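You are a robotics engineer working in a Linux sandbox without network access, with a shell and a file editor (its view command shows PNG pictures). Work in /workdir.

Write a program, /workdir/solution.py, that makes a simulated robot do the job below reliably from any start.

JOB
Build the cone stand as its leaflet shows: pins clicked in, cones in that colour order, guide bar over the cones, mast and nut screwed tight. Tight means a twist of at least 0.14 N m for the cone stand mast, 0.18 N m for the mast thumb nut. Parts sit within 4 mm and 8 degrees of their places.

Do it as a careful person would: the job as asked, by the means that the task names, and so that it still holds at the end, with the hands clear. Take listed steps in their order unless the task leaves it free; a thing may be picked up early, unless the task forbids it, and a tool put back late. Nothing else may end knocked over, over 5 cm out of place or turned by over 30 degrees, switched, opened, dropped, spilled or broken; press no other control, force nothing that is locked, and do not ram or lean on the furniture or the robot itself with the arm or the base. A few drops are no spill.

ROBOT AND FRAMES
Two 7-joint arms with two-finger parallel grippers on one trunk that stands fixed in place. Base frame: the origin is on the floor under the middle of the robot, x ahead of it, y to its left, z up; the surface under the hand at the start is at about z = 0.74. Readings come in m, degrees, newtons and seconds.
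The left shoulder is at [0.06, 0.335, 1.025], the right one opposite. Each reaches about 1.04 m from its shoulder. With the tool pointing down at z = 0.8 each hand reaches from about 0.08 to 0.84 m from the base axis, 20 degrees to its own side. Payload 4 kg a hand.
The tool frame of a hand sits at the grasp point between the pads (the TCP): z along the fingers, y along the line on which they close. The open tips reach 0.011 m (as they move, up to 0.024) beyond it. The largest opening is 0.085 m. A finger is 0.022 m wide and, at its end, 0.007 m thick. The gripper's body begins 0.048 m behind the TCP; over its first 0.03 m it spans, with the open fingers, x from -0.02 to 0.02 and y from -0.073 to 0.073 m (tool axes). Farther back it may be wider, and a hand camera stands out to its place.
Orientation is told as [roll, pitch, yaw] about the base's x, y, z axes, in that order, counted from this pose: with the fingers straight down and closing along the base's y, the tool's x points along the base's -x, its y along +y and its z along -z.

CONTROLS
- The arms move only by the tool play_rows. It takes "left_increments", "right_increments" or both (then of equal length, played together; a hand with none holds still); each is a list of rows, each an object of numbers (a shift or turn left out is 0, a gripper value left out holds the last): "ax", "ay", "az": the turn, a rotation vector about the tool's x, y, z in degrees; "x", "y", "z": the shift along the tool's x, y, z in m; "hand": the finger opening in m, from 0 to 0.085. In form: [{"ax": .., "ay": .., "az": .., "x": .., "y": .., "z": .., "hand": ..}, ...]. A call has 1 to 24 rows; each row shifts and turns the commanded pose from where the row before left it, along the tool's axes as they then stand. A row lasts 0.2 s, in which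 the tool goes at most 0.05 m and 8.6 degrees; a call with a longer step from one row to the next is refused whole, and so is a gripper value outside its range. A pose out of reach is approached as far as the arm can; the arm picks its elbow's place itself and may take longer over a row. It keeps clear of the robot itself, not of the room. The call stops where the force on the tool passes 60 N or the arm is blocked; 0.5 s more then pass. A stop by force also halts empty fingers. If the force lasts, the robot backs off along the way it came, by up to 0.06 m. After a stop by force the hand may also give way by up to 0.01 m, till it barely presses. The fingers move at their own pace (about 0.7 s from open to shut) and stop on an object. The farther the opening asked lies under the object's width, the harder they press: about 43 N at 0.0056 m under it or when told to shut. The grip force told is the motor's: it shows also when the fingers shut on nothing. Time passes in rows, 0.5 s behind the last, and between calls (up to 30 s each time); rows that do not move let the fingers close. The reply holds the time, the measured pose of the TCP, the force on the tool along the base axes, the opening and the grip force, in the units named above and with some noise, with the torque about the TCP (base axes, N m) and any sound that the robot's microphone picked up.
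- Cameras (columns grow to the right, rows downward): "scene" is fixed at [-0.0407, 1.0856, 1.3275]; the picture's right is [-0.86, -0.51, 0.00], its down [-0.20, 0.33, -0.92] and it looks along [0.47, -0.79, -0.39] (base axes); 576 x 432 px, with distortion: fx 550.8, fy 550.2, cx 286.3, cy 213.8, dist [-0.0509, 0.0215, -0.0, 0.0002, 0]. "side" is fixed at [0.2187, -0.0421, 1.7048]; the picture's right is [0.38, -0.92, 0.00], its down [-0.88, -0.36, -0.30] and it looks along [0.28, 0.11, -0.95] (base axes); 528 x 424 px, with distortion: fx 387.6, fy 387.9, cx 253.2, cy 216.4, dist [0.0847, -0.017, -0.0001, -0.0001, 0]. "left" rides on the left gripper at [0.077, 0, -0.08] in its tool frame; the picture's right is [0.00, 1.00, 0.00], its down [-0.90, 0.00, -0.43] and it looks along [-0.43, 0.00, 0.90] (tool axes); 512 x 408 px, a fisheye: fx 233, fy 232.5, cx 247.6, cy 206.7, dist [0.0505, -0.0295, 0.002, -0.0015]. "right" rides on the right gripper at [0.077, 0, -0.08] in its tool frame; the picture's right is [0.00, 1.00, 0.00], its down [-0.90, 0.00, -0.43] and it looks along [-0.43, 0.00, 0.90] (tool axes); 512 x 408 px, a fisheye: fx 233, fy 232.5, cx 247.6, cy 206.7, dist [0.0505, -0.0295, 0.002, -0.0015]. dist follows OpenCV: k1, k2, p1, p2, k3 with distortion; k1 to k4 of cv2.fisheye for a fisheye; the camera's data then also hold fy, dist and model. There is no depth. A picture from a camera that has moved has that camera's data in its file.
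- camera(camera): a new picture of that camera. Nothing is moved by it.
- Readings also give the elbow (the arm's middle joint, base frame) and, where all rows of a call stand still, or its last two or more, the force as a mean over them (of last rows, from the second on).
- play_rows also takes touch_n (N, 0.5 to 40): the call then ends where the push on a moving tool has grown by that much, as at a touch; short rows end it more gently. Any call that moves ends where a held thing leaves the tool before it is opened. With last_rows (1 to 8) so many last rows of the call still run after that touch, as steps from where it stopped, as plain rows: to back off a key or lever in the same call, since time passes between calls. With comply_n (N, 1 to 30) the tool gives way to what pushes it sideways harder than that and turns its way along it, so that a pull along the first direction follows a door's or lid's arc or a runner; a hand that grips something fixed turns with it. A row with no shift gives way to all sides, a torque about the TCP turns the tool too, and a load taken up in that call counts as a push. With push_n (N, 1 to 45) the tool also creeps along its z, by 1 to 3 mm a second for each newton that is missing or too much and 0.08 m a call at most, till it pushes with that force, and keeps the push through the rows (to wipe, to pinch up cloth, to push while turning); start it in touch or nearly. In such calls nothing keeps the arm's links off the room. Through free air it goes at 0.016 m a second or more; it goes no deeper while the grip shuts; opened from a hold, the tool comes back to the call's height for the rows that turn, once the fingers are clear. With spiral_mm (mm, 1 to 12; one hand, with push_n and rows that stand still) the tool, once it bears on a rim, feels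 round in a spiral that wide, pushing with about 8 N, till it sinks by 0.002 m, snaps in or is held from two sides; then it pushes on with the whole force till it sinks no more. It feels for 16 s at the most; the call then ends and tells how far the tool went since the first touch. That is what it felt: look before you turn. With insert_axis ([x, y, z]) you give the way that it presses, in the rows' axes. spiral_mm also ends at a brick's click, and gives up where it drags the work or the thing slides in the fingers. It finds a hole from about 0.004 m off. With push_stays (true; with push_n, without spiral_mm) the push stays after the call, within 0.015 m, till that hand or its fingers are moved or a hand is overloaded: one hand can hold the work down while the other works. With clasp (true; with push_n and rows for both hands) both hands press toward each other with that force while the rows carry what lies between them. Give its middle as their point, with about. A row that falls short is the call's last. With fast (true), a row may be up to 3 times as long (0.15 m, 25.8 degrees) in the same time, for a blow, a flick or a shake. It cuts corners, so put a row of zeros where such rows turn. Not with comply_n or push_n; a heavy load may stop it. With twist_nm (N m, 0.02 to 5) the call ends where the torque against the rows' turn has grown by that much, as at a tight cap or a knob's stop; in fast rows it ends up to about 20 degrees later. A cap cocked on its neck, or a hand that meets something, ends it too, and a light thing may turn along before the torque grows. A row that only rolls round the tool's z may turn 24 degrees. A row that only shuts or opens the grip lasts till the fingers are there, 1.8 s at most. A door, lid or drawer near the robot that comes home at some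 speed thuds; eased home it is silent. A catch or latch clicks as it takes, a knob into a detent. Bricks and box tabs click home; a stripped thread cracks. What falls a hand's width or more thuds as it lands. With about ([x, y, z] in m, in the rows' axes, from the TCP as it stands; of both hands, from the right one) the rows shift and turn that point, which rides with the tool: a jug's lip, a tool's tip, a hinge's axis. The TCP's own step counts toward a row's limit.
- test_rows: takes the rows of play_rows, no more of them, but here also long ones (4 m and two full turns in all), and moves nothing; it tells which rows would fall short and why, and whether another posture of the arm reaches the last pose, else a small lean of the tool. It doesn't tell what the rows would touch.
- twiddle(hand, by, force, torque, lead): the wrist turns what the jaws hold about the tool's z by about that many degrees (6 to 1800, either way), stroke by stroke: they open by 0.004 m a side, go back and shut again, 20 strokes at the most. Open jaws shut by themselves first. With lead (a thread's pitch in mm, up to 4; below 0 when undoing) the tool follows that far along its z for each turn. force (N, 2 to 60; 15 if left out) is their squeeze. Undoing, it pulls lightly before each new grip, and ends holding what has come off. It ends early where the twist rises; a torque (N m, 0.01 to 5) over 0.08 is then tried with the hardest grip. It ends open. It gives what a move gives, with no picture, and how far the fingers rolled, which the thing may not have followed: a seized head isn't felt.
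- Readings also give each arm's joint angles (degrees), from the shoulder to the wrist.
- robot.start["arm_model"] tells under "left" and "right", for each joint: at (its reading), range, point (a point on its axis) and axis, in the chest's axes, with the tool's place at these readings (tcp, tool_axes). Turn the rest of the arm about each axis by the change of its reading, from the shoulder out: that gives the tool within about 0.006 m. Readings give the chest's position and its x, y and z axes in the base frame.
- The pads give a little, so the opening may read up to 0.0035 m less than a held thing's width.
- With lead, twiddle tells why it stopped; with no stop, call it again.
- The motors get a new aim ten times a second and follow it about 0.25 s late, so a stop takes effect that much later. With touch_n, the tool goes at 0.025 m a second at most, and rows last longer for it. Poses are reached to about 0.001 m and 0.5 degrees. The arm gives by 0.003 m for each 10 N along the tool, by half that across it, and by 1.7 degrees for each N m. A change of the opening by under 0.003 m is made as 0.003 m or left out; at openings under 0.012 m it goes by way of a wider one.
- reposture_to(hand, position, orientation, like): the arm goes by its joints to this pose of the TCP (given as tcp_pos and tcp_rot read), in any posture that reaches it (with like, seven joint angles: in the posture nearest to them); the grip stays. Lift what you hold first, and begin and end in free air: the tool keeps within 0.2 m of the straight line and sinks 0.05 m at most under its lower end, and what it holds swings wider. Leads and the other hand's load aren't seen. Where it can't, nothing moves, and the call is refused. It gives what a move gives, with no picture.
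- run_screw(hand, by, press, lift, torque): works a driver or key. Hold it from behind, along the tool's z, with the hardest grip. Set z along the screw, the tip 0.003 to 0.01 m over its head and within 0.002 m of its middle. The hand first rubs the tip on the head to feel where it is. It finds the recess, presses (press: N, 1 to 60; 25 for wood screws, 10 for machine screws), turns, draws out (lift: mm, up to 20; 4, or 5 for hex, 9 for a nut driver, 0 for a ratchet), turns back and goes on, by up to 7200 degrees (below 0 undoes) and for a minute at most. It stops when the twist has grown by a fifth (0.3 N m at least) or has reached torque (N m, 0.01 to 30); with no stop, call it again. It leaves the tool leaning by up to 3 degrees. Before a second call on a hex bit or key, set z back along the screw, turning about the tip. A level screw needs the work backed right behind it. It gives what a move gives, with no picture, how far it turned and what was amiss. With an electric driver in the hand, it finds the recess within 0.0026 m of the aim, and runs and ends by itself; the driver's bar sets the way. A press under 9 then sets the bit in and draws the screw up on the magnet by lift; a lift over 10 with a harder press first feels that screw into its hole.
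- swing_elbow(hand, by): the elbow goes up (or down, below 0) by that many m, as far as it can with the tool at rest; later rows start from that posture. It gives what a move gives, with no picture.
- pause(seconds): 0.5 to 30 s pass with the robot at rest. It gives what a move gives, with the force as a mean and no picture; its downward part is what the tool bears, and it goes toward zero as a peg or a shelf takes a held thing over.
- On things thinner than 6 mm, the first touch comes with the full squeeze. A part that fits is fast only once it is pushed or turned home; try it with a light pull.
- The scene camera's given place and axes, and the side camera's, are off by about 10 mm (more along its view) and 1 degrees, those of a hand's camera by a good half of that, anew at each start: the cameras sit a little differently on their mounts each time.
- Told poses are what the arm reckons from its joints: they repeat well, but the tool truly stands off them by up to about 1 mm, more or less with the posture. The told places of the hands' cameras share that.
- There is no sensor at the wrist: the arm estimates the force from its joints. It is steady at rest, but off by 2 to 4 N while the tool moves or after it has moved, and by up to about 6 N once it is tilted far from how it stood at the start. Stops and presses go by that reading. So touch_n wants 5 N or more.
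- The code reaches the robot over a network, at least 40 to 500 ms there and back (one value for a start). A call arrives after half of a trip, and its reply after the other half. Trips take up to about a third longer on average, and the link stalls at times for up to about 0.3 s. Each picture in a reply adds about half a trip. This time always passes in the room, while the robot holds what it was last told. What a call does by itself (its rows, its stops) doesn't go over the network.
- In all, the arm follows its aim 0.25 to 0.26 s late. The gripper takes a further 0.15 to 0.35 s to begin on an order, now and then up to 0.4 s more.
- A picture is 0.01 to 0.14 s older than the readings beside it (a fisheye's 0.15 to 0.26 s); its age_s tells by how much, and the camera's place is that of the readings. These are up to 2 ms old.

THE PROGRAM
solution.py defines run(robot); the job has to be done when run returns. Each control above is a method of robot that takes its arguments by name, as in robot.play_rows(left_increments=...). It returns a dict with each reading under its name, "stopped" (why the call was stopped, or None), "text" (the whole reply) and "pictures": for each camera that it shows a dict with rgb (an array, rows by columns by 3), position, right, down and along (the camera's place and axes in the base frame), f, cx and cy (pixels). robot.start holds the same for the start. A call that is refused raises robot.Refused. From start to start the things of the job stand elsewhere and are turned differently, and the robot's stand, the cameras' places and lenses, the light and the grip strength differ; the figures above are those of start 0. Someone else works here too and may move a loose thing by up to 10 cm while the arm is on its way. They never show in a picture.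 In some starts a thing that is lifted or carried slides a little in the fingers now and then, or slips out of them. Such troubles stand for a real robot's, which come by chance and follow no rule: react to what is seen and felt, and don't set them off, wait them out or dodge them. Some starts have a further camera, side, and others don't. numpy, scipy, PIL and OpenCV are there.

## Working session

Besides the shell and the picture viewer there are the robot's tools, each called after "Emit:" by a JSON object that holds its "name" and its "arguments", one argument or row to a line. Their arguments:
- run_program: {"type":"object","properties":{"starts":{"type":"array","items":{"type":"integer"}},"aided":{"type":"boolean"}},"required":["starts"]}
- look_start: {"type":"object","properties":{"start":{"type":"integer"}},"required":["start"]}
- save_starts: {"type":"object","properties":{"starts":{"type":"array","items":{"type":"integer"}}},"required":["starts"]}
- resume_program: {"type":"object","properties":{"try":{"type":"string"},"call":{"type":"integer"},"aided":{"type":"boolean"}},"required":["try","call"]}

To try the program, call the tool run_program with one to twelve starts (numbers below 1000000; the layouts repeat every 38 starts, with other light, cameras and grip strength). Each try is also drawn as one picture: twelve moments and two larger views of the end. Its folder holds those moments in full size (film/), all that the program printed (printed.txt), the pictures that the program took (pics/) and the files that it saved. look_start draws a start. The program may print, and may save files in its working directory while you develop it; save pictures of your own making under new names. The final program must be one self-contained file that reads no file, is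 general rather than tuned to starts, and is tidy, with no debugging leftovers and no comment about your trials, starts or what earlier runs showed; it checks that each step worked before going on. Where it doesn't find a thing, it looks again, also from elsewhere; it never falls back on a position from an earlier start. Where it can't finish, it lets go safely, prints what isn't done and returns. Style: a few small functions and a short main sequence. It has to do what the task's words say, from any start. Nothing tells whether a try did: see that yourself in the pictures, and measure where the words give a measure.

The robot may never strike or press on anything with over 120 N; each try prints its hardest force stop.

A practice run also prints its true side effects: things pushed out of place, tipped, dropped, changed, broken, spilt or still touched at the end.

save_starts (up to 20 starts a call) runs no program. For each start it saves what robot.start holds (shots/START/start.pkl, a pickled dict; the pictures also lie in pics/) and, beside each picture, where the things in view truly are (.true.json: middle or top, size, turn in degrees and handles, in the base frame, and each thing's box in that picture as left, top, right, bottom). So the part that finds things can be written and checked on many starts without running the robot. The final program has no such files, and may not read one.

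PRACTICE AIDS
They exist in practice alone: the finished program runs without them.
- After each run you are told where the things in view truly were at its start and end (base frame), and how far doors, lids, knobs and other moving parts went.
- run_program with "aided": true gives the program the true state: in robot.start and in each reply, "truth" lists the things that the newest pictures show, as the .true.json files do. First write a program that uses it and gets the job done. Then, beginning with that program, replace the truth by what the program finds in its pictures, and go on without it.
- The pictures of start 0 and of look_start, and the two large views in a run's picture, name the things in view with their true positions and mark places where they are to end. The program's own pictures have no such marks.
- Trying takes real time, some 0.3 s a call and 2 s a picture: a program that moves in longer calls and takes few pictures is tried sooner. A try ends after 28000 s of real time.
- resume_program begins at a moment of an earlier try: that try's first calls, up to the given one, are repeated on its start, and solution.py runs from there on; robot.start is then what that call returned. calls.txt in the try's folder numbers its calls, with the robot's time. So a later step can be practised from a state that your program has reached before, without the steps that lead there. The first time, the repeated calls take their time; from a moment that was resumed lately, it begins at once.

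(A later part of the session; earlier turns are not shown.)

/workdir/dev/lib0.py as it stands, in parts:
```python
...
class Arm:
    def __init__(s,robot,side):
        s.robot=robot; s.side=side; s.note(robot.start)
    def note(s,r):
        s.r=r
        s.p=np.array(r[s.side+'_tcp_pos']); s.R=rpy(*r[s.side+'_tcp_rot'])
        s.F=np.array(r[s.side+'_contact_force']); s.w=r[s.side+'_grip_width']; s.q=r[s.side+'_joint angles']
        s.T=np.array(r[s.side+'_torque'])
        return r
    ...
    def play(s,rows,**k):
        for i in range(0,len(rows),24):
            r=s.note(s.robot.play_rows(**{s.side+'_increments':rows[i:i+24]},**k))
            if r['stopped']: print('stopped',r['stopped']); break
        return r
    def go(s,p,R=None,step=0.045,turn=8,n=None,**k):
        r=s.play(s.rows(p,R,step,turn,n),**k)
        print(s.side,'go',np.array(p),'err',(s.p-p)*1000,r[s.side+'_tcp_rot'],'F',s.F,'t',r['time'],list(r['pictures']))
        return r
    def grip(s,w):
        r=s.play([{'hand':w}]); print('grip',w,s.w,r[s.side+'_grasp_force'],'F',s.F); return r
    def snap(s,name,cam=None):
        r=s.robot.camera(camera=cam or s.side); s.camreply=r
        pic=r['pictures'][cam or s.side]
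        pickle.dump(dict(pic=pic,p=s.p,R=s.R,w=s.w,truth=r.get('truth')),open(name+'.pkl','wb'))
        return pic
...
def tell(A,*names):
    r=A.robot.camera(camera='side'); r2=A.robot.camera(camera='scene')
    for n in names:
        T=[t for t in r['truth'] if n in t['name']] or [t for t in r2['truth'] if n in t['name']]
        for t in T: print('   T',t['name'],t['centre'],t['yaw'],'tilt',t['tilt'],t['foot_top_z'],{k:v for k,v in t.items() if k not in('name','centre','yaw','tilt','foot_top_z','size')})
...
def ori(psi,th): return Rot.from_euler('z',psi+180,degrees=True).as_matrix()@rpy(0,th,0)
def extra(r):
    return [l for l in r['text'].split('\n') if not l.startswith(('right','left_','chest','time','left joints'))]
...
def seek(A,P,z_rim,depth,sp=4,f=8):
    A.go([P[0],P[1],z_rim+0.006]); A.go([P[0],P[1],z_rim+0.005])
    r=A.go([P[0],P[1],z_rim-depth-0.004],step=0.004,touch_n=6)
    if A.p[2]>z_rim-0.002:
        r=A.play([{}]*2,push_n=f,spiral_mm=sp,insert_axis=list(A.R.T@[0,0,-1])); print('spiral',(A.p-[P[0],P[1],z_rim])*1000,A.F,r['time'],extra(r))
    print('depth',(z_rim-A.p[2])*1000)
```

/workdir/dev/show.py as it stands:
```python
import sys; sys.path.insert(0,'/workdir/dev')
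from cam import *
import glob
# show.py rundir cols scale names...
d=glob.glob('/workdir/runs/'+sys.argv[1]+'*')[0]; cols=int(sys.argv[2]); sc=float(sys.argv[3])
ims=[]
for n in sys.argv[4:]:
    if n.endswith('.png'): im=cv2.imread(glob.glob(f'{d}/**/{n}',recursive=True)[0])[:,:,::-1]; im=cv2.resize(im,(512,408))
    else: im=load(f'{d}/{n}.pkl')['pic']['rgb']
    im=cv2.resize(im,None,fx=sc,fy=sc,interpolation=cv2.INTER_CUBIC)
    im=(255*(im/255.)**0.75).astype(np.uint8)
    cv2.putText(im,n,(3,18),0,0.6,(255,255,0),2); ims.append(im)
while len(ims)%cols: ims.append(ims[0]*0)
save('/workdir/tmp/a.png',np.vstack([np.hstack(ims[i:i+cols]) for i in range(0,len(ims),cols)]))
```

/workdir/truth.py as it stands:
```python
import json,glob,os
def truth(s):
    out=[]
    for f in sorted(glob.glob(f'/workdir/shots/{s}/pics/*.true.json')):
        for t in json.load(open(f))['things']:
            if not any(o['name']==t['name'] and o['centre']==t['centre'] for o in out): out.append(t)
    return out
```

View /workdir/tmp/layouts.png

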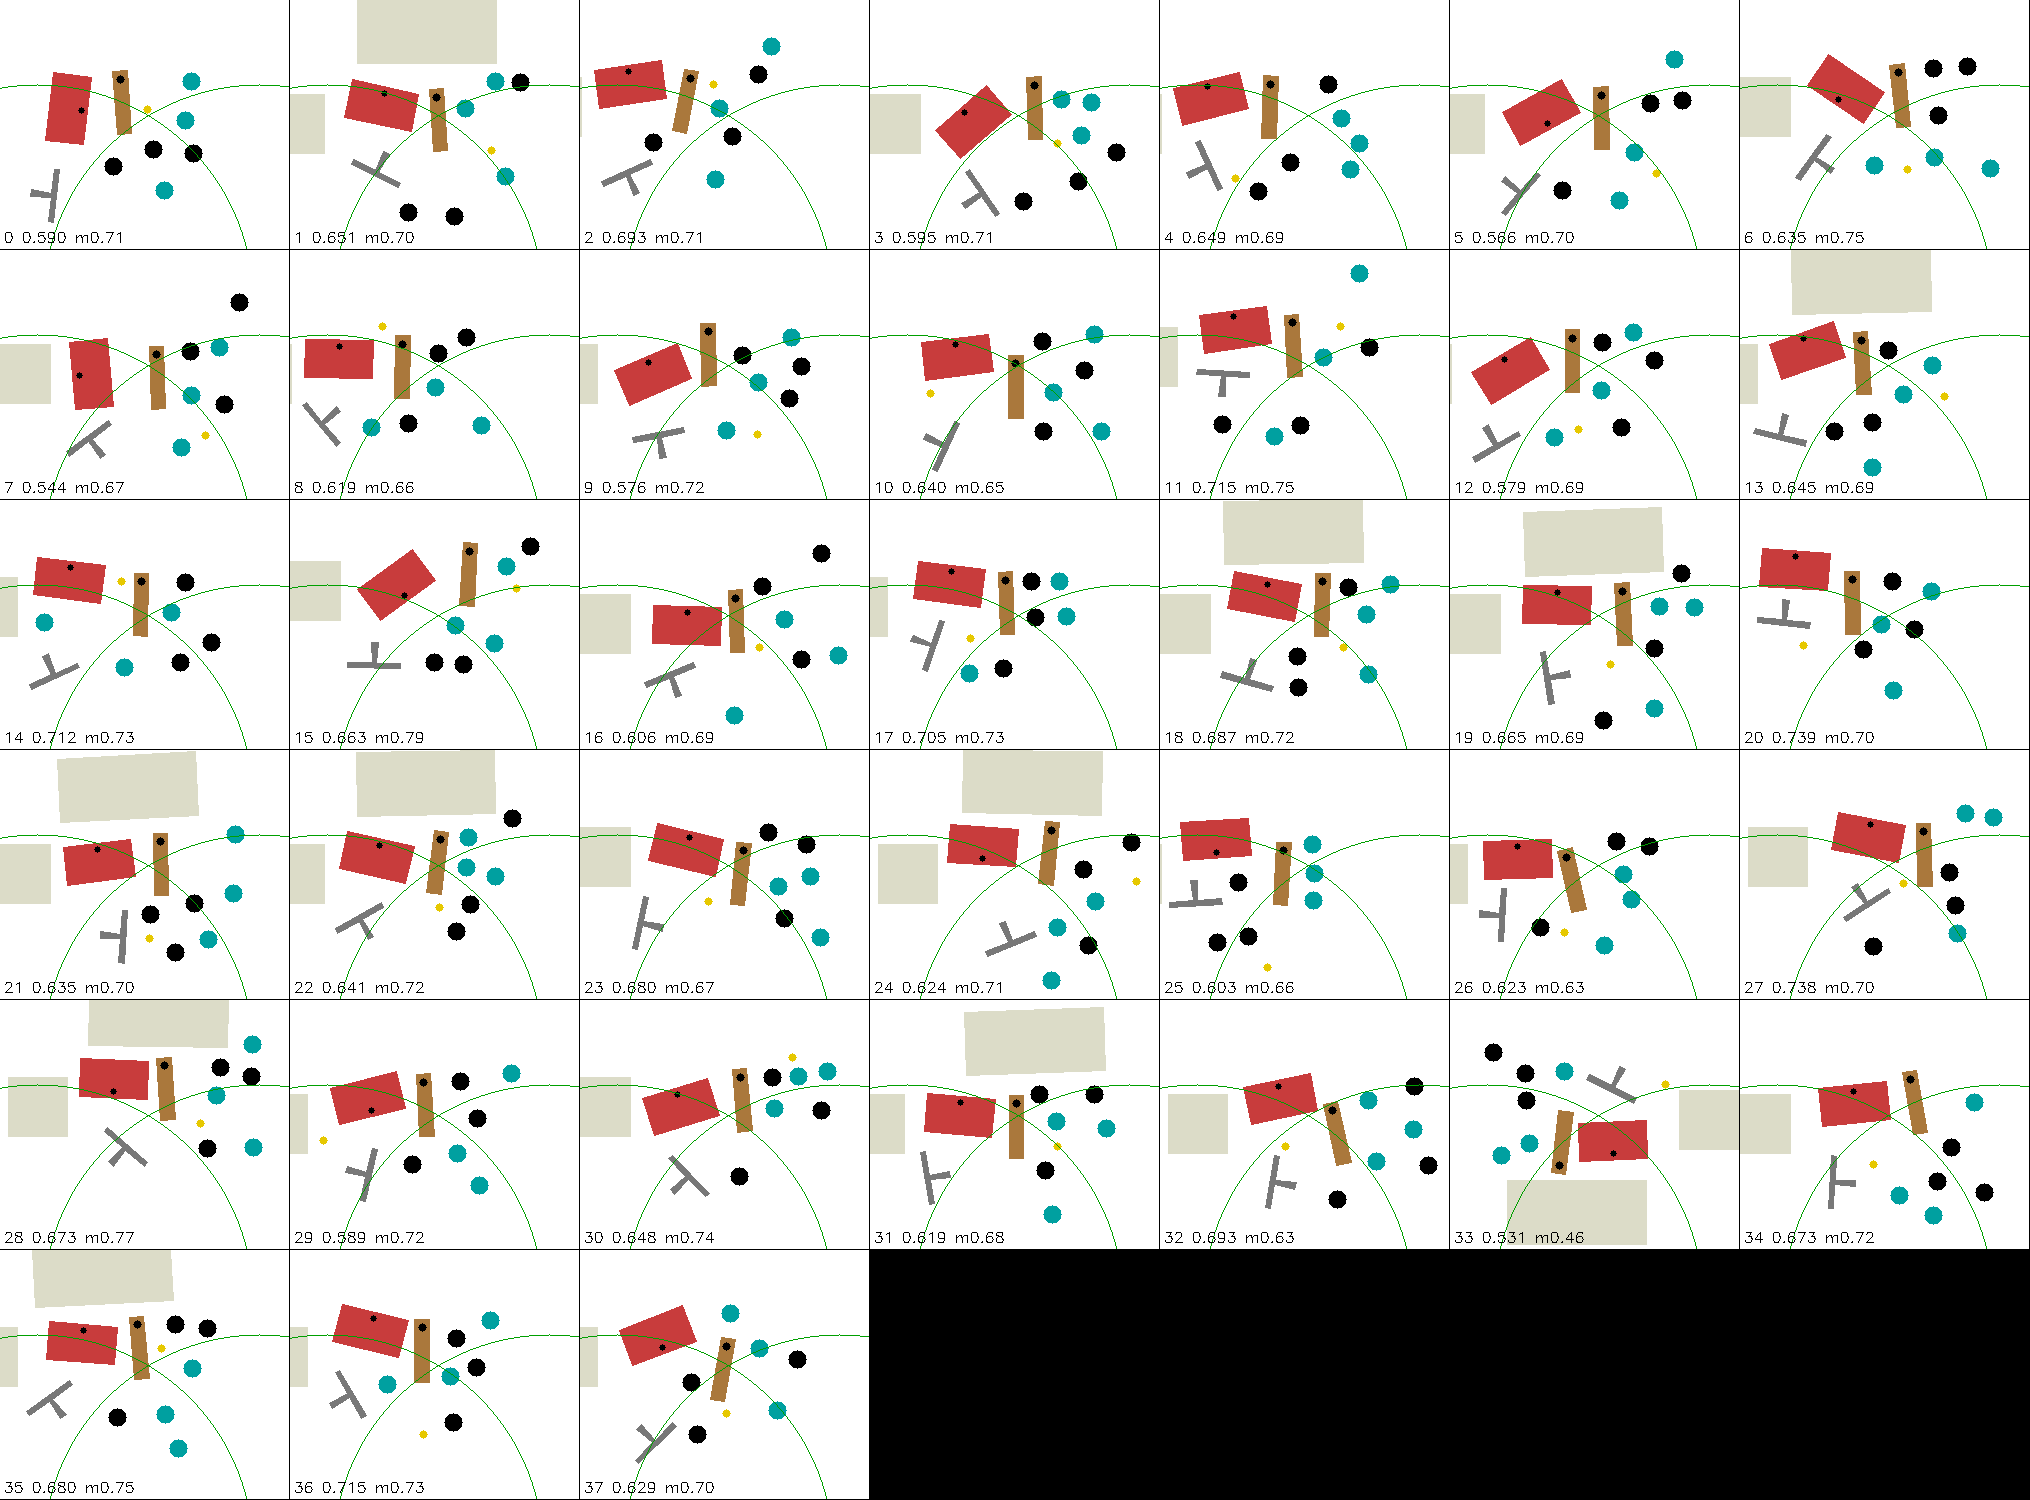

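View /workdir/tmp/a.png

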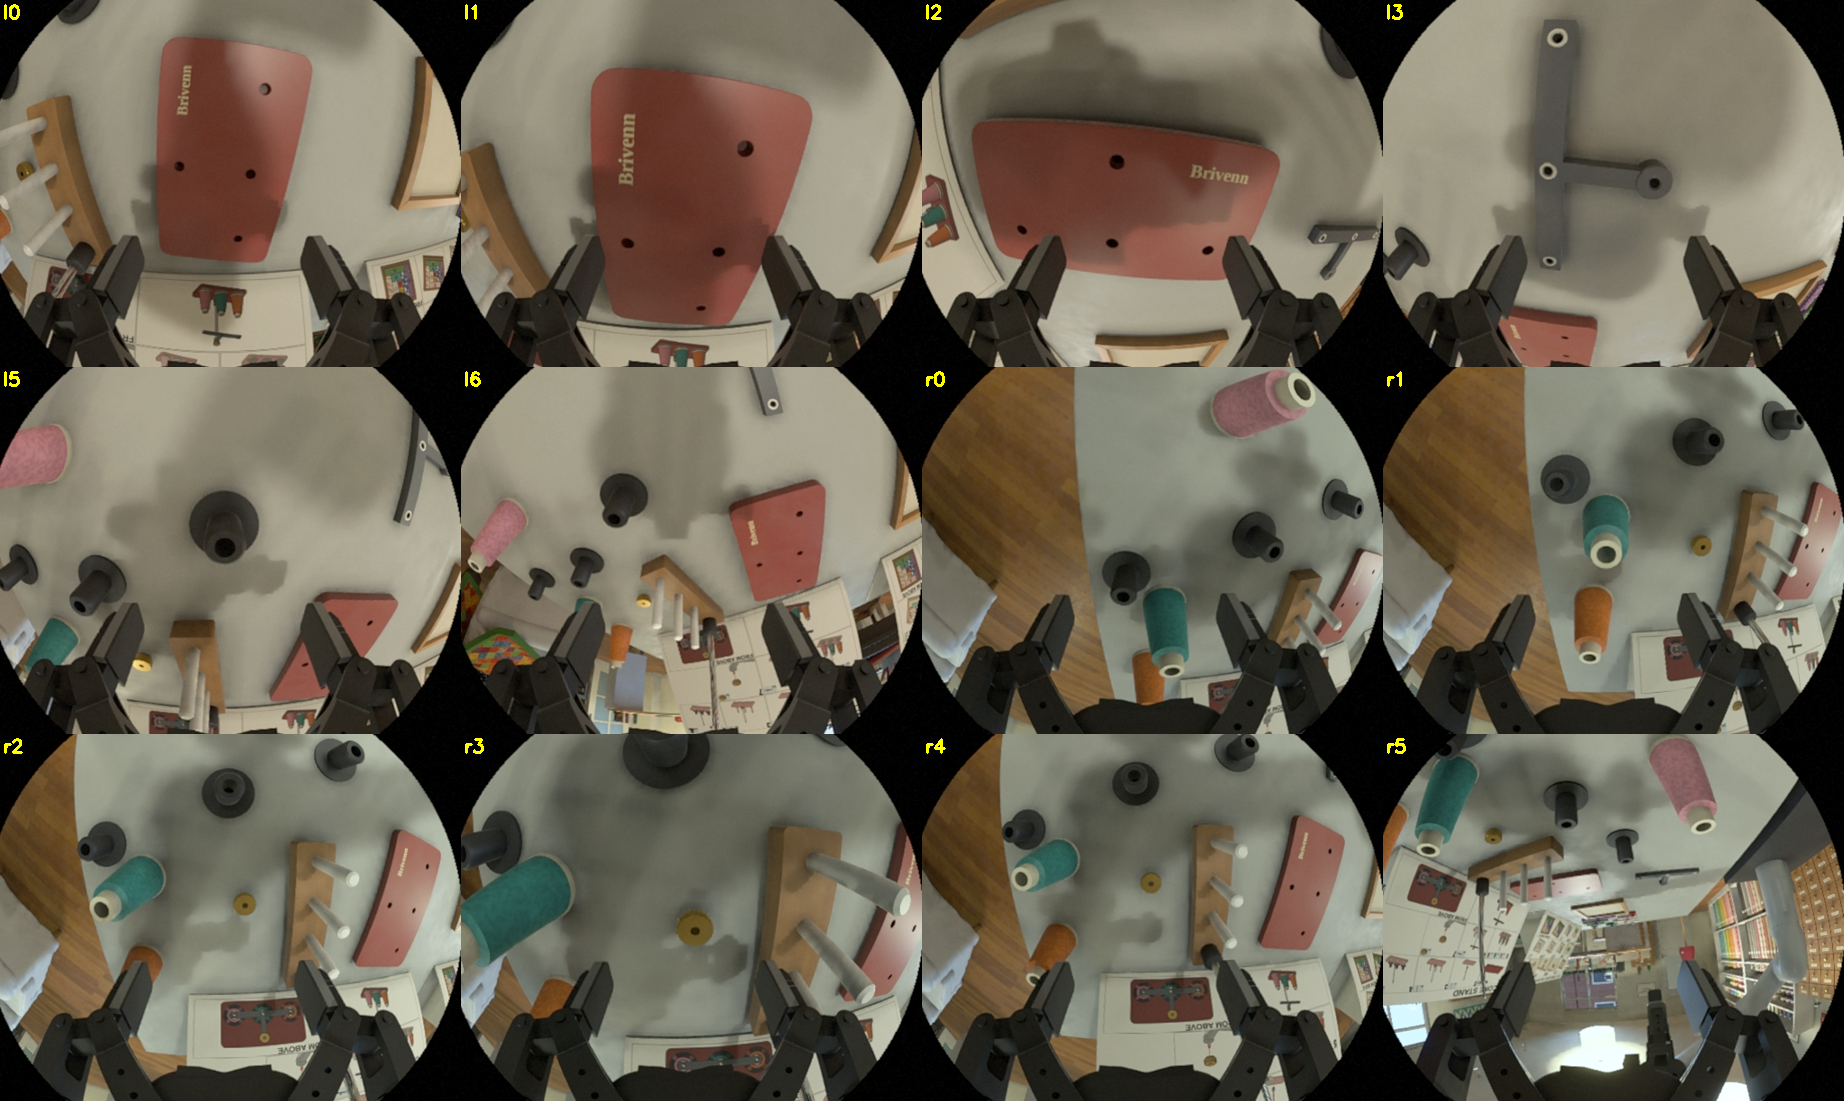

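```bash
cd /workdir; ls runs/006_start10 runs/008_start10; cat runs/006_start10/calls.txt | cut -c1-160; cat dev/e3.py; tail -40 runs/008_start10/printed.txt | cut -c1-250; python -c "
from truth import truth
for t in truth(10): print(t)"
```

```text
runs/006_start10:
a0.pkl
a1.pkl
a2.pkl
a3.pkl
a4.pkl
a5.pkl
a6.pkl
calls.txt
film
film.png
pics
printed.txt
solution.py

runs/008_start10:
b0.pkl
b1.pkl
calls.txt
film
film.png
pics
printed.txt
solution.py
1 1.9 s play_rows
2 2.0 s test_rows
3 4.2 s play_rows
4 4.3 s camera
5 5.8 s play_rows
6 6.9 s play_rows
7 7.0 s camera
8 8.5 s play_rows
9 8.6 s camera
10 10.3 s pause
11 12.1 s play_rows
12 13.7 s pause
13 13.8 s camera
14 15.5 s play_rows
15 15.7 s camera
16 15.8 s camera
17 16.0 s camera
18 34.1 s play_rows
19 34.2 s camera
20 34.4 s camera
21 34.6 s camera
22 36.9 s play_rows
23 37.1 s camera
24 37.2 s camera
25 37.5 s camera
26 97.1 s twiddle
27 97.2 s camera
28 97.4 s camera
29 173.0 s twiddle
30 173.1 s camera
31 173.3 s camera
32 185.2 s twiddle
33 185.3 s camera
34 185.5 s camera
def run(robot):
    L=Arm(robot,'left');R=Arm(robot,'right')
    m=np.array(thing(robot.start,'cone stand mast')['centre']); hole,pins=basepts(thing(robot.start,'cone stand base'))
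    R.go([0.4,-0.4,1.08])
    print(robot.test_rows(left_increments=L.rows([0.8,0,1.0],rpy(0,0,-90),n=4))['text'])
    L.go([m[0],m[1],1.03],rpy(0,0,0)); L.snap('a0'); L.grip(0.04)
    L.go([m[0],m[1],0.962]); L.snap('a1'); L.grip(0.0); L.snap('a2')
    brief(robot.pause(seconds=1),'left')
    L.go([m[0],m[1],0.99],step=0.005); brief(robot.pause(seconds=1),'left'); L.snap('a3')
    L.go([hole[0],hole[1],0.97]); L.snap('a4'); tell(L,'mast')
    r=L.play([{}]*3,push_n=10,spiral_mm=5); brief(r,'left'); tell(L,'mast'); L.snap('a5')
    r=L.grip(0.04); tell(L,'mast'); L.snap('a6')
    for i in range(3):
        r=L.note(robot.twiddle(hand='left',by=1800,force=30,torque=0.25,lead=1.25)); brief(r,'left'); tell(L,'mast','base')
   T cone stand base [0.651, 0.189, 0.748] -86.0 tilt 0 [0.74, 0.756] {}
grip 0.0 0.0172 31.3 F [ 0.5 -0.4 -0.7]
0.0 [ 0.15  0.05 -0.01  0.01  0.    0.   -0.04  0.08  0.02  0.05  0.05  0.12  0.1   0.24  0.03  0.01 -0.02 -0.08 -0.11 -0.02 -0.11 -0.18 -0.1   0.09  0.11  0.08  0.2   0.1   0.06  0.14] 0.034 0.09318798205777395
grip 0.04 0.0404 0.0 F [-0.8 -0.1 -0.8]
   T cone stand mast [0.688, 0.192, 0.859] -94.0 tilt 0 [0.746, 0.972] {}
   T cone stand base [0.651, 0.189, 0.748] -86.0 tilt 0 [0.74, 0.756] {}
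grip 0.06 0.0605 0.0 F [ 0.2 -0.1 -0.2]
left go [0.6  0.22 1.  ] err [-0.5 -0.5  0.1] [0.1, 0.3, 160.1] F [-0.4 -0.4  0. ] t 352.0 []
left go [0.6   0.192 0.86 ] err [-0.2  0.6  0.2] [-0.3, 64.8, -160.4] F [ 4.2 -0.6 -0.7] t 355.3 []
left go [0.64  0.192 0.8  ] err [ 0.4  0.6 -0.7] [-0.8, 64.9, -160.9] F [ 2.2 -0.4  0.1] t 356.4 []
left go [0.68  0.189 0.78 ] err [-0.5  0.7 -0.4] [-0.8, 64.8, -160.8] F [2.4 1.2 0.8] t 357.2 []
grip 0 0.0256 30.3 F [ 4.6 -2.3 -0.3]
[-0.22  0.32 -0.06]
[0.0, 65.3, -161.6] [-0.31  0.4   0.12] [ 6.8 -1.7  0.4] 
[0.2, 65.3, -163.2] [-0.06  0.38  0.21] [ 5.1 -2.8 -0.1] 
[0.1, 65.3, -165.6] [-0.1  0.2  0.3] [ 5.1 -3.3  0.4] 
[0.3, 65.3, -167.2] [-0.25  0.27  0.12] [ 5.5 -1.7  0.5] 
   T cone stand mast [0.688, 0.192, 0.859] -94.0 tilt 0 [0.746, 0.972] {}
   T cone stand base [0.651, 0.189, 0.748] -86.0 tilt 0 [0.74, 0.756] {}
[0.2, 65.3, -169.2] [-0.11  0.13  0.26] [ 6.2 -2.9  0.2] 
[0.1, 65.3, -171.5] [-0.06  0.31  0.5 ] [ 6.5 -4.   0.1] 
[-0.1, 65.3, -173.5] [-0.15  0.19  0.33] [ 6.4 -3.5 -0.8] 
[0.2, 65.2, -175.1] [-0.05  0.38  0.47] [ 7.1 -3.6  0. ] 
   T cone stand mast [0.688, 0.192, 0.859] -94.0 tilt 0 [0.746, 0.972] {}
   T cone stand base [0.651, 0.189, 0.748] -86.0 tilt 0 [0.74, 0.756] {}
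[0.5, 65.2, -177.0] [-0.02  0.15  0.16] [ 6.3 -3.5 -0.5] 
[0.0, 65.2, -179.4] [-0.08  0.15  0.38] [ 7.8 -4.4 -0.6] 
[0.1, 65.3, 178.7] [ 0.03 -0.13  0.23] [ 5.5 -4.  -1.9] 
[0.3, 65.4, 176.8] [ 0.01 -0.03  0.23] [ 4.8 -3.6 -0.6] 
   T cone stand mast [0.688, 0.192, 0.859] -94.0 tilt 0 [0.746, 0.972] {}
   T cone stand base [0.651, 0.189, 0.748] -86.0 tilt 0 [0.74, 0.756] {}
[0.0, 65.3, 174.7] [-0.19  0.05  0.08] [ 6.1 -2.8 -0.6] 
[0.3, 65.4, 172.5] [ 0.02 -0.07  0.23] [ 4.7 -4.2 -0.9] 
[-0.2, 65.3, 170.4] [-0.1   0.08  0.11] [ 6.8 -3.2 -0.5] 
[0.1, 65.4, 168.2] [-0.09  0.26 -0.08] [ 7.2 -3.2  1.3] 
   T cone stand mast [0.688, 0.192, 0.859] -94.0 tilt 0 [0.746, 0.972] {}
   T cone stand base [0.651, 0.189, 0.748] -86.0 tilt 0 [0.74, 0.756] {}
grip 0.06 0.0605 0.0 F [ 3.6 -1.2  1.2]
   T cone stand mast [0.688, 0.192, 0.859] -94.0 tilt 0 [0.746, 0.972] {}
   T cone stand base [0.651, 0.189, 0.748] -86.0 tilt 0 [0.74, 0.756] {}
{'name': 'cone stand base', 'centre': [0.645, 0.186, 0.748], 'size': [0.206, 0.115, 0.016], 'yaw': -83.0, 'tilt': 0, 'foot_top_z': [0.74, 0.756], 'box': [203, 220, 306, 277]}
{'name': 'cone holder', 'centre': [0.419, -0.075, 0.762], 'size': [0.054, 0.051, 0.045], 'yaw': 98.0, 'tilt': 0, 'foot_top_z': [0.74, 0.785], 'box': [101, 131, 133, 162]}
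{'name': 'hemming thread cone', 'centre': [0.713, -0.229, 0.789], 'size': [0.054, 0.051, 0.098], 'yaw': -49.0, 'tilt': 0, 'foot_top_z': [0.74, 0.838], 'box': [70, 254, 109, 299]}
{'name': 'cone holder', 'centre': [0.605, -0.2, 0.762], 'size': [0.054, 0.051, 0.045], 'yaw': -57.0, 'tilt': 0, 'foot_top_z': [0.74, 0.785], 'box': [77, 219, 102, 246]}
{'name': 'hemming thread cone', 'centre': [0.538, -0.106, 0.789], 'size': [0.054, 0.051, 0.098], 'yaw': -160.0, 'tilt': 0, 'foot_top_z': [0.74, 0.838], 'box': [87, 191, 129, 234]}
{'name': 'cone holder', 'centre': [0.692, -0.073, 0.762], 'size': [0.054, 0.051, 0.045], 'yaw': -161.0, 'tilt': 0, 'foot_top_z': [0.74, 0.785]}
{'name': 'hemming thread cone', 'centre': [0.42, -0.251, 0.789], 'size': [0.054, 0.051, 0.098], 'yaw': -8.0, 'tilt': 0, 'foot_top_z': [0.74, 0.838], 'box': [21, 142, 66, 177]}
{'name': 'thread guide bar', 'centre': [0.388, 0.248, 0.746], 'size': [0.16, 0.078, 0.012], 'yaw': -25.0, 'tilt': 0, 'foot_top_z': [0.74, 0.752], 'box': [253, 70, 318, 160]}
{'name': 'cone stand mast', 'centre': [0.625, 0.008, 0.869], 'size': [0.026, 0.025, 0.226], 'yaw': -90.0, 'tilt': 0, 'foot_top_z': [0.756, 0.982], 'box': [157, 242, 177, 274]}
{'name': 'spool pin', 'centre': [0.48, 0.009, 0.796], 'size': [0.012, 0.012, 0.08], 'yaw': -90.0, 'tilt': 0, 'foot_top_z': [0.756, 0.836], 'box': [140, 176, 161, 197]}
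{'name': 'spool pin', 'centre': [0.525, 0.009, 0.796], 'size': [0.012, 0.012, 0.08], 'yaw': -90.0, 'tilt': 0, 'foot_top_z': [0.756, 0.836], 'box': [145, 199, 165, 224]}
{'name': 'spool pin', 'centre': [0.57, 0.009, 0.796], 'size': [0.012, 0.012, 0.08], 'yaw': -90.0, 'tilt': 0, 'foot_top_z': [0.756, 0.836], 'box': [150, 221, 169, 247]}
{'name': 'mast thumb nut', 'centre': [0.536, 0.268, 0.747], 'size': [0.026, 0.025, 0.015], 'yaw': 111.0, 'tilt': 0, 'foot_top_z': [0.74, 0.755], 'box': [294, 197, 308, 212]}
{'name': 'pin block', 'centre': [0.555, 0.009, 0.753], 'size': [0.044, 0.19, 0.026], 'yaw': -90.0, 'tilt': 0, 'foot_top_z': [0.74, 0.766], 'box': [146, 165, 185, 257]}
```

```bash
cd /workdir; cat > dev/e9.py <<'EOF'
def run(robot):
    L=Arm(robot,'left') if 'left_tcp_pos' in robot.start else None
    L.play([{'z':-0.04},{'z':-0.04}]); L.grip(0.04)
    a=np.radians(-25); Y=np.array([-np.sin(a),np.cos(a),0]); c=np.array([0.388,0.248,0])
    g=c-0.002*Y
    L.go([g[0],g[1],1.0],ori(65,0)); L.go([g[0],g[1],0.85]); L.snap('c0'); L.go([g[0],g[1],0.775]); L.go([g[0],g[1],0.7645],step=0.005); L.snap('c1'); L.grip(0); L.snap('c2')
    L.go([g[0],g[1],0.80],step=0.01); L.snap('c3'); tell(L,'bar')
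    a=np.radians(-86); Y=np.array([-np.sin(a),np.cos(a),0]); m=np.array([0.688,0.192,0]); g=m-0.031*Y
    L.go([L.p[0],L.p[1],1.01]); L.go([g[0],g[1],1.01],ori(4,0)); L.go([g[0],g[1],1.0]); L.snap('c4'); tell(L,'bar','stand mast')
    seek(L,g,0.9965,0.028); tell(L,'bar'); L.snap('c5'); print(L.p,L.F)
    if L.p[2]>0.972: L.go([L.p[0],L.p[1],0.964],step=0.004,touch_n=6); tell(L,'bar')
    L.grip(0.04); tell(L,'bar'); L.play([{'z':-0.04},{'z':-0.02}]); L.snap('c6'); tell(L,'bar')
    n=[0.536,0.268]
    L.go([0.52,0.268,1.03],ori(4,0)); L.go([*n,0.85],ori(90,0)); L.grip(0.045); L.go([*n,0.775]); L.go([*n,0.7645],step=0.005); L.snap('c7'); L.grip(0); L.snap('c8')
    L.go([*n,0.80],step=0.01); tell(L,'nut'); L.go([*n,1.02]); L.go([m[0],m[1],1.01],ori(4,0)); L.snap('c9'); tell(L,'nut')
    seek(L,m,0.9965,0.016); tell(L,'nut','bar'); L.snap('c10'); print(L.p,L.F)
EOF
sed -i 's/s.note(robot.start)$/s.note(robot.start if side+"_tcp_pos" in robot.start else robot.pause(seconds=0.5))/' dev/lib0.py
sed -i "s/L=Arm(robot,'left') if .*/L=Arm(robot,'left')/" dev/e9.py
cat dev/lib0.py dev/e9.py > solution.py
```

```text
(no output)
```

Emit:
{"name": "resume_program", "arguments": {
  "try": "006_start10",
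  "call": 32,
  "aided": true
}}

```text
start 10: the program ran to its end; ended at 235 s after 55 calls; force stops 0; side effects: cones nut is still touched; picture: runs/014_start10/film.png
truly, at the start (base frame, m): cone stand base middle [0.645, 0.186, 0.748], turned -83.0 degrees; cone holder middle [0.419, -0.075, 0.762], turned 98.0 degrees; hemming thread cone middle [0.713, -0.229, 0.789], turned -49.0 degrees; cone holder middle [0.605, -0.2, 0.762], turned -57.0 degrees; hemming thread cone middle [0.538, -0.106, 0.789], turned -160.0 degrees; cone holder middle [0.692, -0.073, 0.762], turned -161.0 degrees; hemming thread cone middle [0.42, -0.251, 0.789], turned -8.0 degrees; thread guide bar middle [0.388, 0.248, 0.746], turned -25.0 degrees; cone stand mast middle [0.625, 0.008, 0.869], turned -90.0 degrees; spool pin middle [0.48, 0.009, 0.796], turned -90.0 degrees; spool pin middle [0.525, 0.009, 0.796], turned -90.0 degrees; spool pin middle [0.57, 0.009, 0.796], turned -90.0 degrees; mast thumb nut middle [0.536, 0.268, 0.747], turned 111.0 degrees; pin block middle [0.555, 0.009, 0.753], turned -90.0 degrees
truly, at the end (base frame, m): cone stand base middle [0.651, 0.189, 0.748], turned -86.0 degrees; cone holder middle [0.419, -0.075, 0.762], turned 98.0 degrees; hemming thread cone middle [0.713, -0.229, 0.789], turned -49.0 degrees; cone holder middle [0.605, -0.2, 0.762], turned -57.0 degrees; hemming thread cone middle [0.538, -0.106, 0.789], turned -160.0 degrees; cone holder middle [0.692, -0.073, 0.762], turned -161.0 degrees; hemming thread cone middle [0.42, -0.251, 0.789], turned -8.0 degrees; thread guide bar middle [0.66, 0.189, 0.95], turned -85.0 degrees; cone stand mast middle [0.688, 0.192, 0.859], turned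 -94.0 degrees; spool pin middle [0.48, 0.009, 0.796], turned -90.0 degrees; spool pin middle [0.525, 0.009, 0.796], turned -90.0 degrees; spool pin middle [0.57, 0.009, 0.796], turned -90.0 degrees; mast thumb nut middle [0.688, 0.192, 0.972], turned 25.0 degrees; cone stand leaflet middle [0.873, 0.063, 0.873], turned -91.0 degrees; pin block middle [0.555, 0.009, 0.753], turned -90.0 degrees; quilt block frame middle [0.595, 0.435, 0.749], turned -90.0 degrees
6.0 tilt 0 [0.975, 0.989] {}
   T cone stand mast [0.688, 0.192, 0.859] -94.0 tilt 0 [0.746, 0.972] {}
left go [0.6571 0.1898 1.0025] err [-0.2755  0.0625 -0.3   ] [0.1, -0.1, -175.8] F [ 1.  -1.2  0. ] t 203.9 []
left go [0.6571 0.1898 1.0015] err [-0.1755  0.0625 -0.5   ] [0.1, 0.0, -175.8] F [ 1.7 -1.2  0. ] t 204.7 []
stopped stopped in row 10 (left hand): the force on the tool changed by as much as was asked; the commanded pose now lies on the row's line, as far along as the tool got
left go [0.6571 0.1898 0.9645] err [ 0.7245 -0.4375  7.1   ] [0.1, 0.3, -175.8] F [ 1.  -0.2  1.5] t 207.5 []
depth 24.900000000000034
   T thread guide bar [0.659, 0.19, 0.952] -86.0 tilt 0 [0.946, 0.958] {}
[0.6578 0.1894 0.9716] [ 1.  -0.2  1.5]
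grip 0.04 0.04 0.0 F [ 1.3 -0.3  1. ]
   T thread guide bar [0.66, 0.19, 0.95] -86.0 tilt 6 [0.94, 0.96] {}
   T thread guide bar [0.66, 0.19, 0.95] -86.0 tilt 6 [0.94, 0.96] {}
left go [0.52  0.268 1.03 ] err [ 0.6  0.1 -0.8] [0.1, -0.1, -176.1] F [-0.4 -0.1 -0.3] t 213.6 []
left go [0.536 0.268 0.85 ] err [ 0.1 -0.3 -0.3] [0.1, 0.1, -90.0] F [-0.3  0.4 -0.7] t 217.3 []
grip 0.045 0.0449 0.0 F [-0.4  0.3 -0.7]
left go [0.536 0.268 0.775] err [ 0.1 -0.2  0.4] [0.0, 0.1, -90.0] F [ 1.1 -0.9  0.5] t 219.3 []
left go [0.536  0.268  0.7645] err [-0.6  0.5 -0.2] [0.0, 0.1, -89.9] F [ 0.7  1.3 -0.9] t 220.6 []
grip 0 0.026 30.9 F [ 0.5  1.5 -0.7]
left go [0.536 0.268 0.8  ] err [0.6 0.3 0. ] [0.1, 0.1, -90.0] F [ 0.8 -0.2 -1.6] t 224.3 []
   T mast thumb nut [0.536, 0.269, 0.783] 111.0 tilt 0 [0.775, 0.79] {}
left go [0.536 0.268 1.02 ] err [-0.2  0.1 -1.4] [0.0, 0.1, -90.0] F [-0.2  1.  -2.1] t 227.0 []
left go [0.688 0.192 1.01 ] err [0.2 0.2 0.4] [0.1, 0.1, -175.7] F [ 1.3  0.1 -1.1] t 230.0 []
   T mast thumb nut [0.688, 0.192, 0.993] 25.0 tilt 0 [0.986, 1.001] {}
left go [0.688  0.192  1.0025] err [-0.5 -0.3  1. ] [0.1, 0.2, -176.2] F [-0.3 -0.4 -0.7] t 231.4 []
left go [0.688  0.192  1.0015] err [ 0.9 -0.2 -0.3] [0.1, 0.1, -176.2] F [ 0.8  1.1 -1.8] t 233.0 []
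stopped stopped in row 6 (left hand): the force on the tool changed by as much as was asked; the commanded pose now lies on the row's line, as far along as the tool got
left go [0.688  0.192  0.9765] err [ 0.3 -0.3 12.3] [0.1, 0.1, -176.2] F [-0.1 -0.2  0.2] t 234.8 []
depth 7.70000000000004
   T mast thumb nut [0.688, 0.192, 0.972] 25.0 tilt 0 [0.964, 0.979] {}
   T thread guide bar [0.66, 0.189, 0.95] -85.0 tilt 6 [0.94, 0.96] {}
[0.6883 0.1917 0.9888] [-0.1 -0.2  0.2]
```

```bash
cd /workdir; cat > dev/e10.py <<'EOF'
def run(robot):
    L=Arm(robot,'left')
    for i in range(8):
        r=L.note(robot.twiddle(hand='left',by=720,force=15,torque=0.05,lead=1.0)); print(extra(r),L.p,L.F,L.T,r['left_tcp_rot'],r['time']); tell(L,'nut','bar')
        if 'rose' in r['text']: break
    L.snap('d0')
    for tq in (0.08,0.12,0.16,0.2,0.25,0.3,0.4):
        r=L.note(robot.twiddle(hand='left',by=180,force=30,torque=tq,lead=1.0)); print(tq,extra(r),L.p,L.F,L.T,r['left_tcp_rot'],r['time']); tell(L,'nut','bar','stand mast')
    L.snap('d1'); L.play([{'z':-0.04}]); L.snap('d2')
EOF
cat dev/lib0.py dev/e10.py > solution.py; tail -3 runs/014_start10/calls.txt
```

```text
85 234.9 s camera
86 235.1 s camera
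87 235.3 s camera
```

Emit:
{"name": "resume_program", "arguments": {
  "try": "014_start10",
  "call": 87,
  "aided": true
}}

```text
start 10: the program ran to its end; ended at 507 s after 34 calls; force stops 0; side effects: none; picture: runs/015_start10/film.png
truly, at the start (base frame, m): cone stand base middle [0.645, 0.186, 0.748], turned -83.0 degrees; cone holder middle [0.419, -0.075, 0.762], turned 98.0 degrees; hemming thread cone middle [0.713, -0.229, 0.789], turned -49.0 degrees; cone holder middle [0.605, -0.2, 0.762], turned -57.0 degrees; hemming thread cone middle [0.538, -0.106, 0.789], turned -160.0 degrees; cone holder middle [0.692, -0.073, 0.762], turned -161.0 degrees; hemming thread cone middle [0.42, -0.251, 0.789], turned -8.0 degrees; thread guide bar middle [0.388, 0.248, 0.746], turned -25.0 degrees; cone stand mast middle [0.625, 0.008, 0.869], turned -90.0 degrees; spool pin middle [0.48, 0.009, 0.796], turned -90.0 degrees; spool pin middle [0.525, 0.009, 0.796], turned -90.0 degrees; spool pin middle [0.57, 0.009, 0.796], turned -90.0 degrees; mast thumb nut middle [0.536, 0.268, 0.747], turned 111.0 degrees; pin block middle [0.555, 0.009, 0.753], turned -90.0 degrees
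truly, at the end (base frame, m): cone stand base middle [0.651, 0.189, 0.748], turned -86.0 degrees; cone holder middle [0.419, -0.075, 0.762], turned 98.0 degrees; hemming thread cone middle [0.713, -0.229, 0.789], turned -49.0 degrees; cone holder middle [0.605, -0.2, 0.762], turned -57.0 degrees; hemming thread cone middle [0.538, -0.106, 0.789], turned -160.0 degrees; cone holder middle [0.692, -0.073, 0.762], turned -161.0 degrees; hemming thread cone middle [0.42, -0.251, 0.789], turned -8.0 degrees; thread guide bar middle [0.66, 0.192, 0.952], turned -92.0 degrees; cone stand mast middle [0.688, 0.192, 0.859], turned -94.0 degrees; spool pin middle [0.48, 0.009, 0.796], turned -90.0 degrees; spool pin middle [0.525, 0.009, 0.796], turned -90.0 degrees; spool pin middle [0.57, 0.009, 0.796], turned -90.0 degrees; mast thumb nut middle [0.688, 0.192, 0.966], turned 4.0 degrees; cone stand leaflet middle [0.873, 0.063, 0.873], turned -91.0 degrees; pin block middle [0.555, 0.009, 0.753], turned -90.0 degrees; quilt block frame middle [0.595, 0.435, 0.749], turned -90.0 degrees
, 0.859] -94.0 tilt 0 [0.746, 0.972] {}
0.12 ['fingers rolled: 1.0', 'strokes: 2', 'stopped: the twist at the wrist rose to the torque asked for'] [0.6881 0.1911 0.9836] [ 0.4  0.4 -0.5] [-0.15  0.   -0.11] [0.5, -0.6, 61.6] 442.0
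   T mast thumb nut [0.688, 0.192, 0.966] 24.0 tilt 0 [0.958, 0.973] {}
   T thread guide bar [0.66, 0.192, 0.952] -92.0 tilt 0 [0.946, 0.958] {}
   T cone stand mast [0.688, 0.192, 0.859] -94.0 tilt 0 [0.746, 0.972] {}
0.16 ['fingers rolled: 1.0', 'strokes: 2', 'stopped: the twist at the wrist rose to the torque asked for'] [0.6882 0.1912 0.9836] [ 0.   0.1 -0.5] [-0.17  0.   -0.2 ] [0.3, -0.6, 60.0] 455.0
   T mast thumb nut [0.688, 0.192, 0.966] 22.0 tilt 0 [0.958, 0.973] {}
   T thread guide bar [0.66, 0.192, 0.952] -92.0 tilt 0 [0.946, 0.958] {}
   T cone stand mast [0.688, 0.192, 0.859] -94.0 tilt 0 [0.746, 0.972] {}
0.2 ['fingers rolled: 2.0', 'strokes: 2', 'stopped: the twist at the wrist rose to the torque asked for'] [0.6881 0.1912 0.9836] [ 1.2  0.6 -0.8] [-0.21  0.24 -0.22] [0.2, -0.7, 56.6] 467.2
   T mast thumb nut [0.688, 0.192, 0.966] 19.0 tilt 0 [0.958, 0.973] {}
   T thread guide bar [0.66, 0.19, 0.952] -88.0 tilt 0 [0.946, 0.958] {}
   T cone stand mast [0.688, 0.192, 0.859] -90.0 tilt 0 [0.746, 0.972] {}
0.25 ['fingers rolled: 2.0', 'strokes: 2', 'stopped: the twist at the wrist rose to the torque asked for'] [0.6881 0.1913 0.9833] [ 0.   0.3 -0.3] [-0.27  0.09 -0.1 ] [0.1, -0.6, 48.1] 480.0
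   T mast thumb nut [0.688, 0.192, 0.966] 13.0 tilt 0 [0.958, 0.973] {}
   T thread guide bar [0.66, 0.192, 0.952] -91.0 tilt 0 [0.946, 0.958] {}
   T cone stand mast [0.688, 0.192, 0.859] -93.0 tilt 0 [0.746, 0.972] {}
0.3 ['fingers rolled: 2.0', 'strokes: 2', 'stopped: the twist at the wrist rose to the torque asked for'] [0.6881 0.1914 0.9829] [ 0.5 -0.4 -1.5] [-0.3   0.01 -0.15] [0.0, -0.5, 41.2] 492.7
   T mast thumb nut [0.688, 0.192, 0.966] 7.0 tilt 0 [0.958, 0.973] {}
   T thread guide bar [0.66, 0.192, 0.952] -92.0 tilt 0 [0.946, 0.958] {}
   T cone stand mast [0.688, 0.192, 0.859] -94.0 tilt 0 [0.746, 0.972] {}
0.4 ['fingers rolled: 1.0', 'strokes: 2', 'stopped: the twist at the wrist rose to the torque asked for'] [0.6882 0.1916 0.9824] [-0.3  0.8 -0.7] [-0.26 -0.15 -0.18] [0.0, -0.4, 37.2] 505.0
   T mast thumb nut [0.688, 0.192, 0.966] 4.0 tilt 0 [0.958, 0.973] {}
   T thread guide bar [0.66, 0.192, 0.952] -92.0 tilt 0 [0.946, 0.958] {}
   T cone stand mast [0.688, 0.192, 0.859] -94.0 tilt 0 [0.746, 0.972] {}
```

```bash
cd /workdir; cut -c1-330 runs/015*/printed.txt; python dev/show.py 014 4 0.9 c0 c1 c2 c3 c4 c5 c6 c7 c8 c9 c10
```

```text
['fingers rolled: 720.0', 'strokes: 5'] [0.6877 0.1916 0.9873] [ 1.3 -0.1 -0.6] [-0.18  0.13  0.03] [0.1, 0.4, 3.9] 284.6
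   T mast thumb nut [0.688, 0.192, 0.97] 25.0 tilt 0 [0.962, 0.977] {}
   T thread guide bar [0.66, 0.189, 0.95] -85.0 tilt 6 [0.94, 0.96] {}
['fingers rolled: 720.0', 'strokes: 5'] [0.6879 0.1916 0.9853] [ 0.8  1.1 -0.4] [-0.28  0.13 -0.06] [0.1, 0.0, 3.8] 346.6
   T mast thumb nut [0.688, 0.192, 0.968] 26.0 tilt 0 [0.96, 0.975] {}
   T thread guide bar [0.66, 0.189, 0.95] -84.0 tilt 6 [0.939, 0.961] {}
['fingers rolled: 690.0', 'strokes: 6', 'stopped: the twist at the wrist rose to the torque asked for'] [0.6881 0.1913 0.9834] [-0.5  0.3  0.1] [-0.19 -0.03 -0.11] [0.5, -0.5, 69.4] 417.1
   T mast thumb nut [0.688, 0.192, 0.966] 34.0 tilt 0 [0.958, 0.973] {}
   T thread guide bar [0.66, 0.192, 0.952] -92.0 tilt 0 [0.946, 0.958] {}
0.08 ['fingers rolled: 2.0', 'strokes: 2', 'stopped: the twist at the wrist rose to the torque asked for'] [0.6881 0.1911 0.9835] [0.4 1.1 0.4] [-0.3   0.09 -0.13] [0.5, -0.5, 64.4] 429.9
   T mast thumb nut [0.688, 0.192, 0.966] 28.0 tilt 0 [0.958, 0.973] {}
   T thread guide bar [0.66, 0.192, 0.952] -92.0 tilt 0 [0.946, 0.958] {}
   T cone stand mast [0.688, 0.192, 0.859] -94.0 tilt 0 [0.746, 0.972] {}
0.12 ['fingers rolled: 1.0', 'strokes: 2', 'stopped: the twist at the wrist rose to the torque asked for'] [0.6881 0.1911 0.9836] [ 0.4  0.4 -0.5] [-0.15  0.   -0.11] [0.5, -0.6, 61.6] 442.0
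   T mast thumb nut [0.688, 0.192, 0.966] 24.0 tilt 0 [0.958, 0.973] {}
   T thread guide bar [0.66, 0.192, 0.952] -92.0 tilt 0 [0.946, 0.958] {}
   T cone stand mast [0.688, 0.192, 0.859] -94.0 tilt 0 [0.746, 0.972] {}
0.16 ['fingers rolled: 1.0', 'strokes: 2', 'stopped: the twist at the wrist rose to the torque asked for'] [0.6882 0.1912 0.9836] [ 0.   0.1 -0.5] [-0.17  0.   -0.2 ] [0.3, -0.6, 60.0] 455.0
   T mast thumb nut [0.688, 0.192, 0.966] 22.0 tilt 0 [0.958, 0.973] {}
   T thread guide bar [0.66, 0.192, 0.952] -92.0 tilt 0 [0.946, 0.958] {}
   T cone stand mast [0.688, 0.192, 0.859] -94.0 tilt 0 [0.746, 0.972] {}
0.2 ['fingers rolled: 2.0', 'strokes: 2', 'stopped: the twist at the wrist rose to the torque asked for'] [0.6881 0.1912 0.9836] [ 1.2  0.6 -0.8] [-0.21  0.24 -0.22] [0.2, -0.7, 56.6] 467.2
   T mast thumb nut [0.688, 0.192, 0.966] 19.0 tilt 0 [0.958, 0.973] {}
   T thread guide bar [0.66, 0.19, 0.952] -88.0 tilt 0 [0.946, 0.958] {}
   T cone stand mast [0.688, 0.192, 0.859] -90.0 tilt 0 [0.746, 0.972] {}
0.25 ['fingers rolled: 2.0', 'strokes: 2', 'stopped: the twist at the wrist rose to the torque asked for'] [0.6881 0.1913 0.9833] [ 0.   0.3 -0.3] [-0.27  0.09 -0.1 ] [0.1, -0.6, 48.1] 480.0
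   T mast thumb nut [0.688, 0.192, 0.966] 13.0 tilt 0 [0.958, 0.973] {}
   T thread guide bar [0.66, 0.192, 0.952] -91.0 tilt 0 [0.946, 0.958] {}
   T cone stand mast [0.688, 0.192, 0.859] -93.0 tilt 0 [0.746, 0.972] {}
0.3 ['fingers rolled: 2.0', 'strokes: 2', 'stopped: the twist at the wrist rose to the torque asked for'] [0.6881 0.1914 0.9829] [ 0.5 -0.4 -1.5] [-0.3   0.01 -0.15] [0.0, -0.5, 41.2] 492.7
   T mast thumb nut [0.688, 0.192, 0.966] 7.0 tilt 0 [0.958, 0.973] {}
   T thread guide bar [0.66, 0.192, 0.952] -92.0 tilt 0 [0.946, 0.958] {}
   T cone stand mast [0.688, 0.192, 0.859] -94.0 tilt 0 [0.746, 0.972] {}
0.4 ['fingers rolled: 1.0', 'strokes: 2', 'stopped: the twist at the wrist rose to the torque asked for'] [0.6882 0.1916 0.9824] [-0.3  0.8 -0.7] [-0.26 -0.15 -0.18] [0.0, -0.4, 37.2] 505.0
   T mast thumb nut [0.688, 0.192, 0.966] 4.0 tilt 0 [0.958, 0.973] {}
   T thread guide bar [0.66, 0.192, 0.952] -92.0 tilt 0 [0.946, 0.958] {}
   T cone stand mast [0.688, 0.192, 0.859] -94.0 tilt 0 [0.746, 0.972] {}
```

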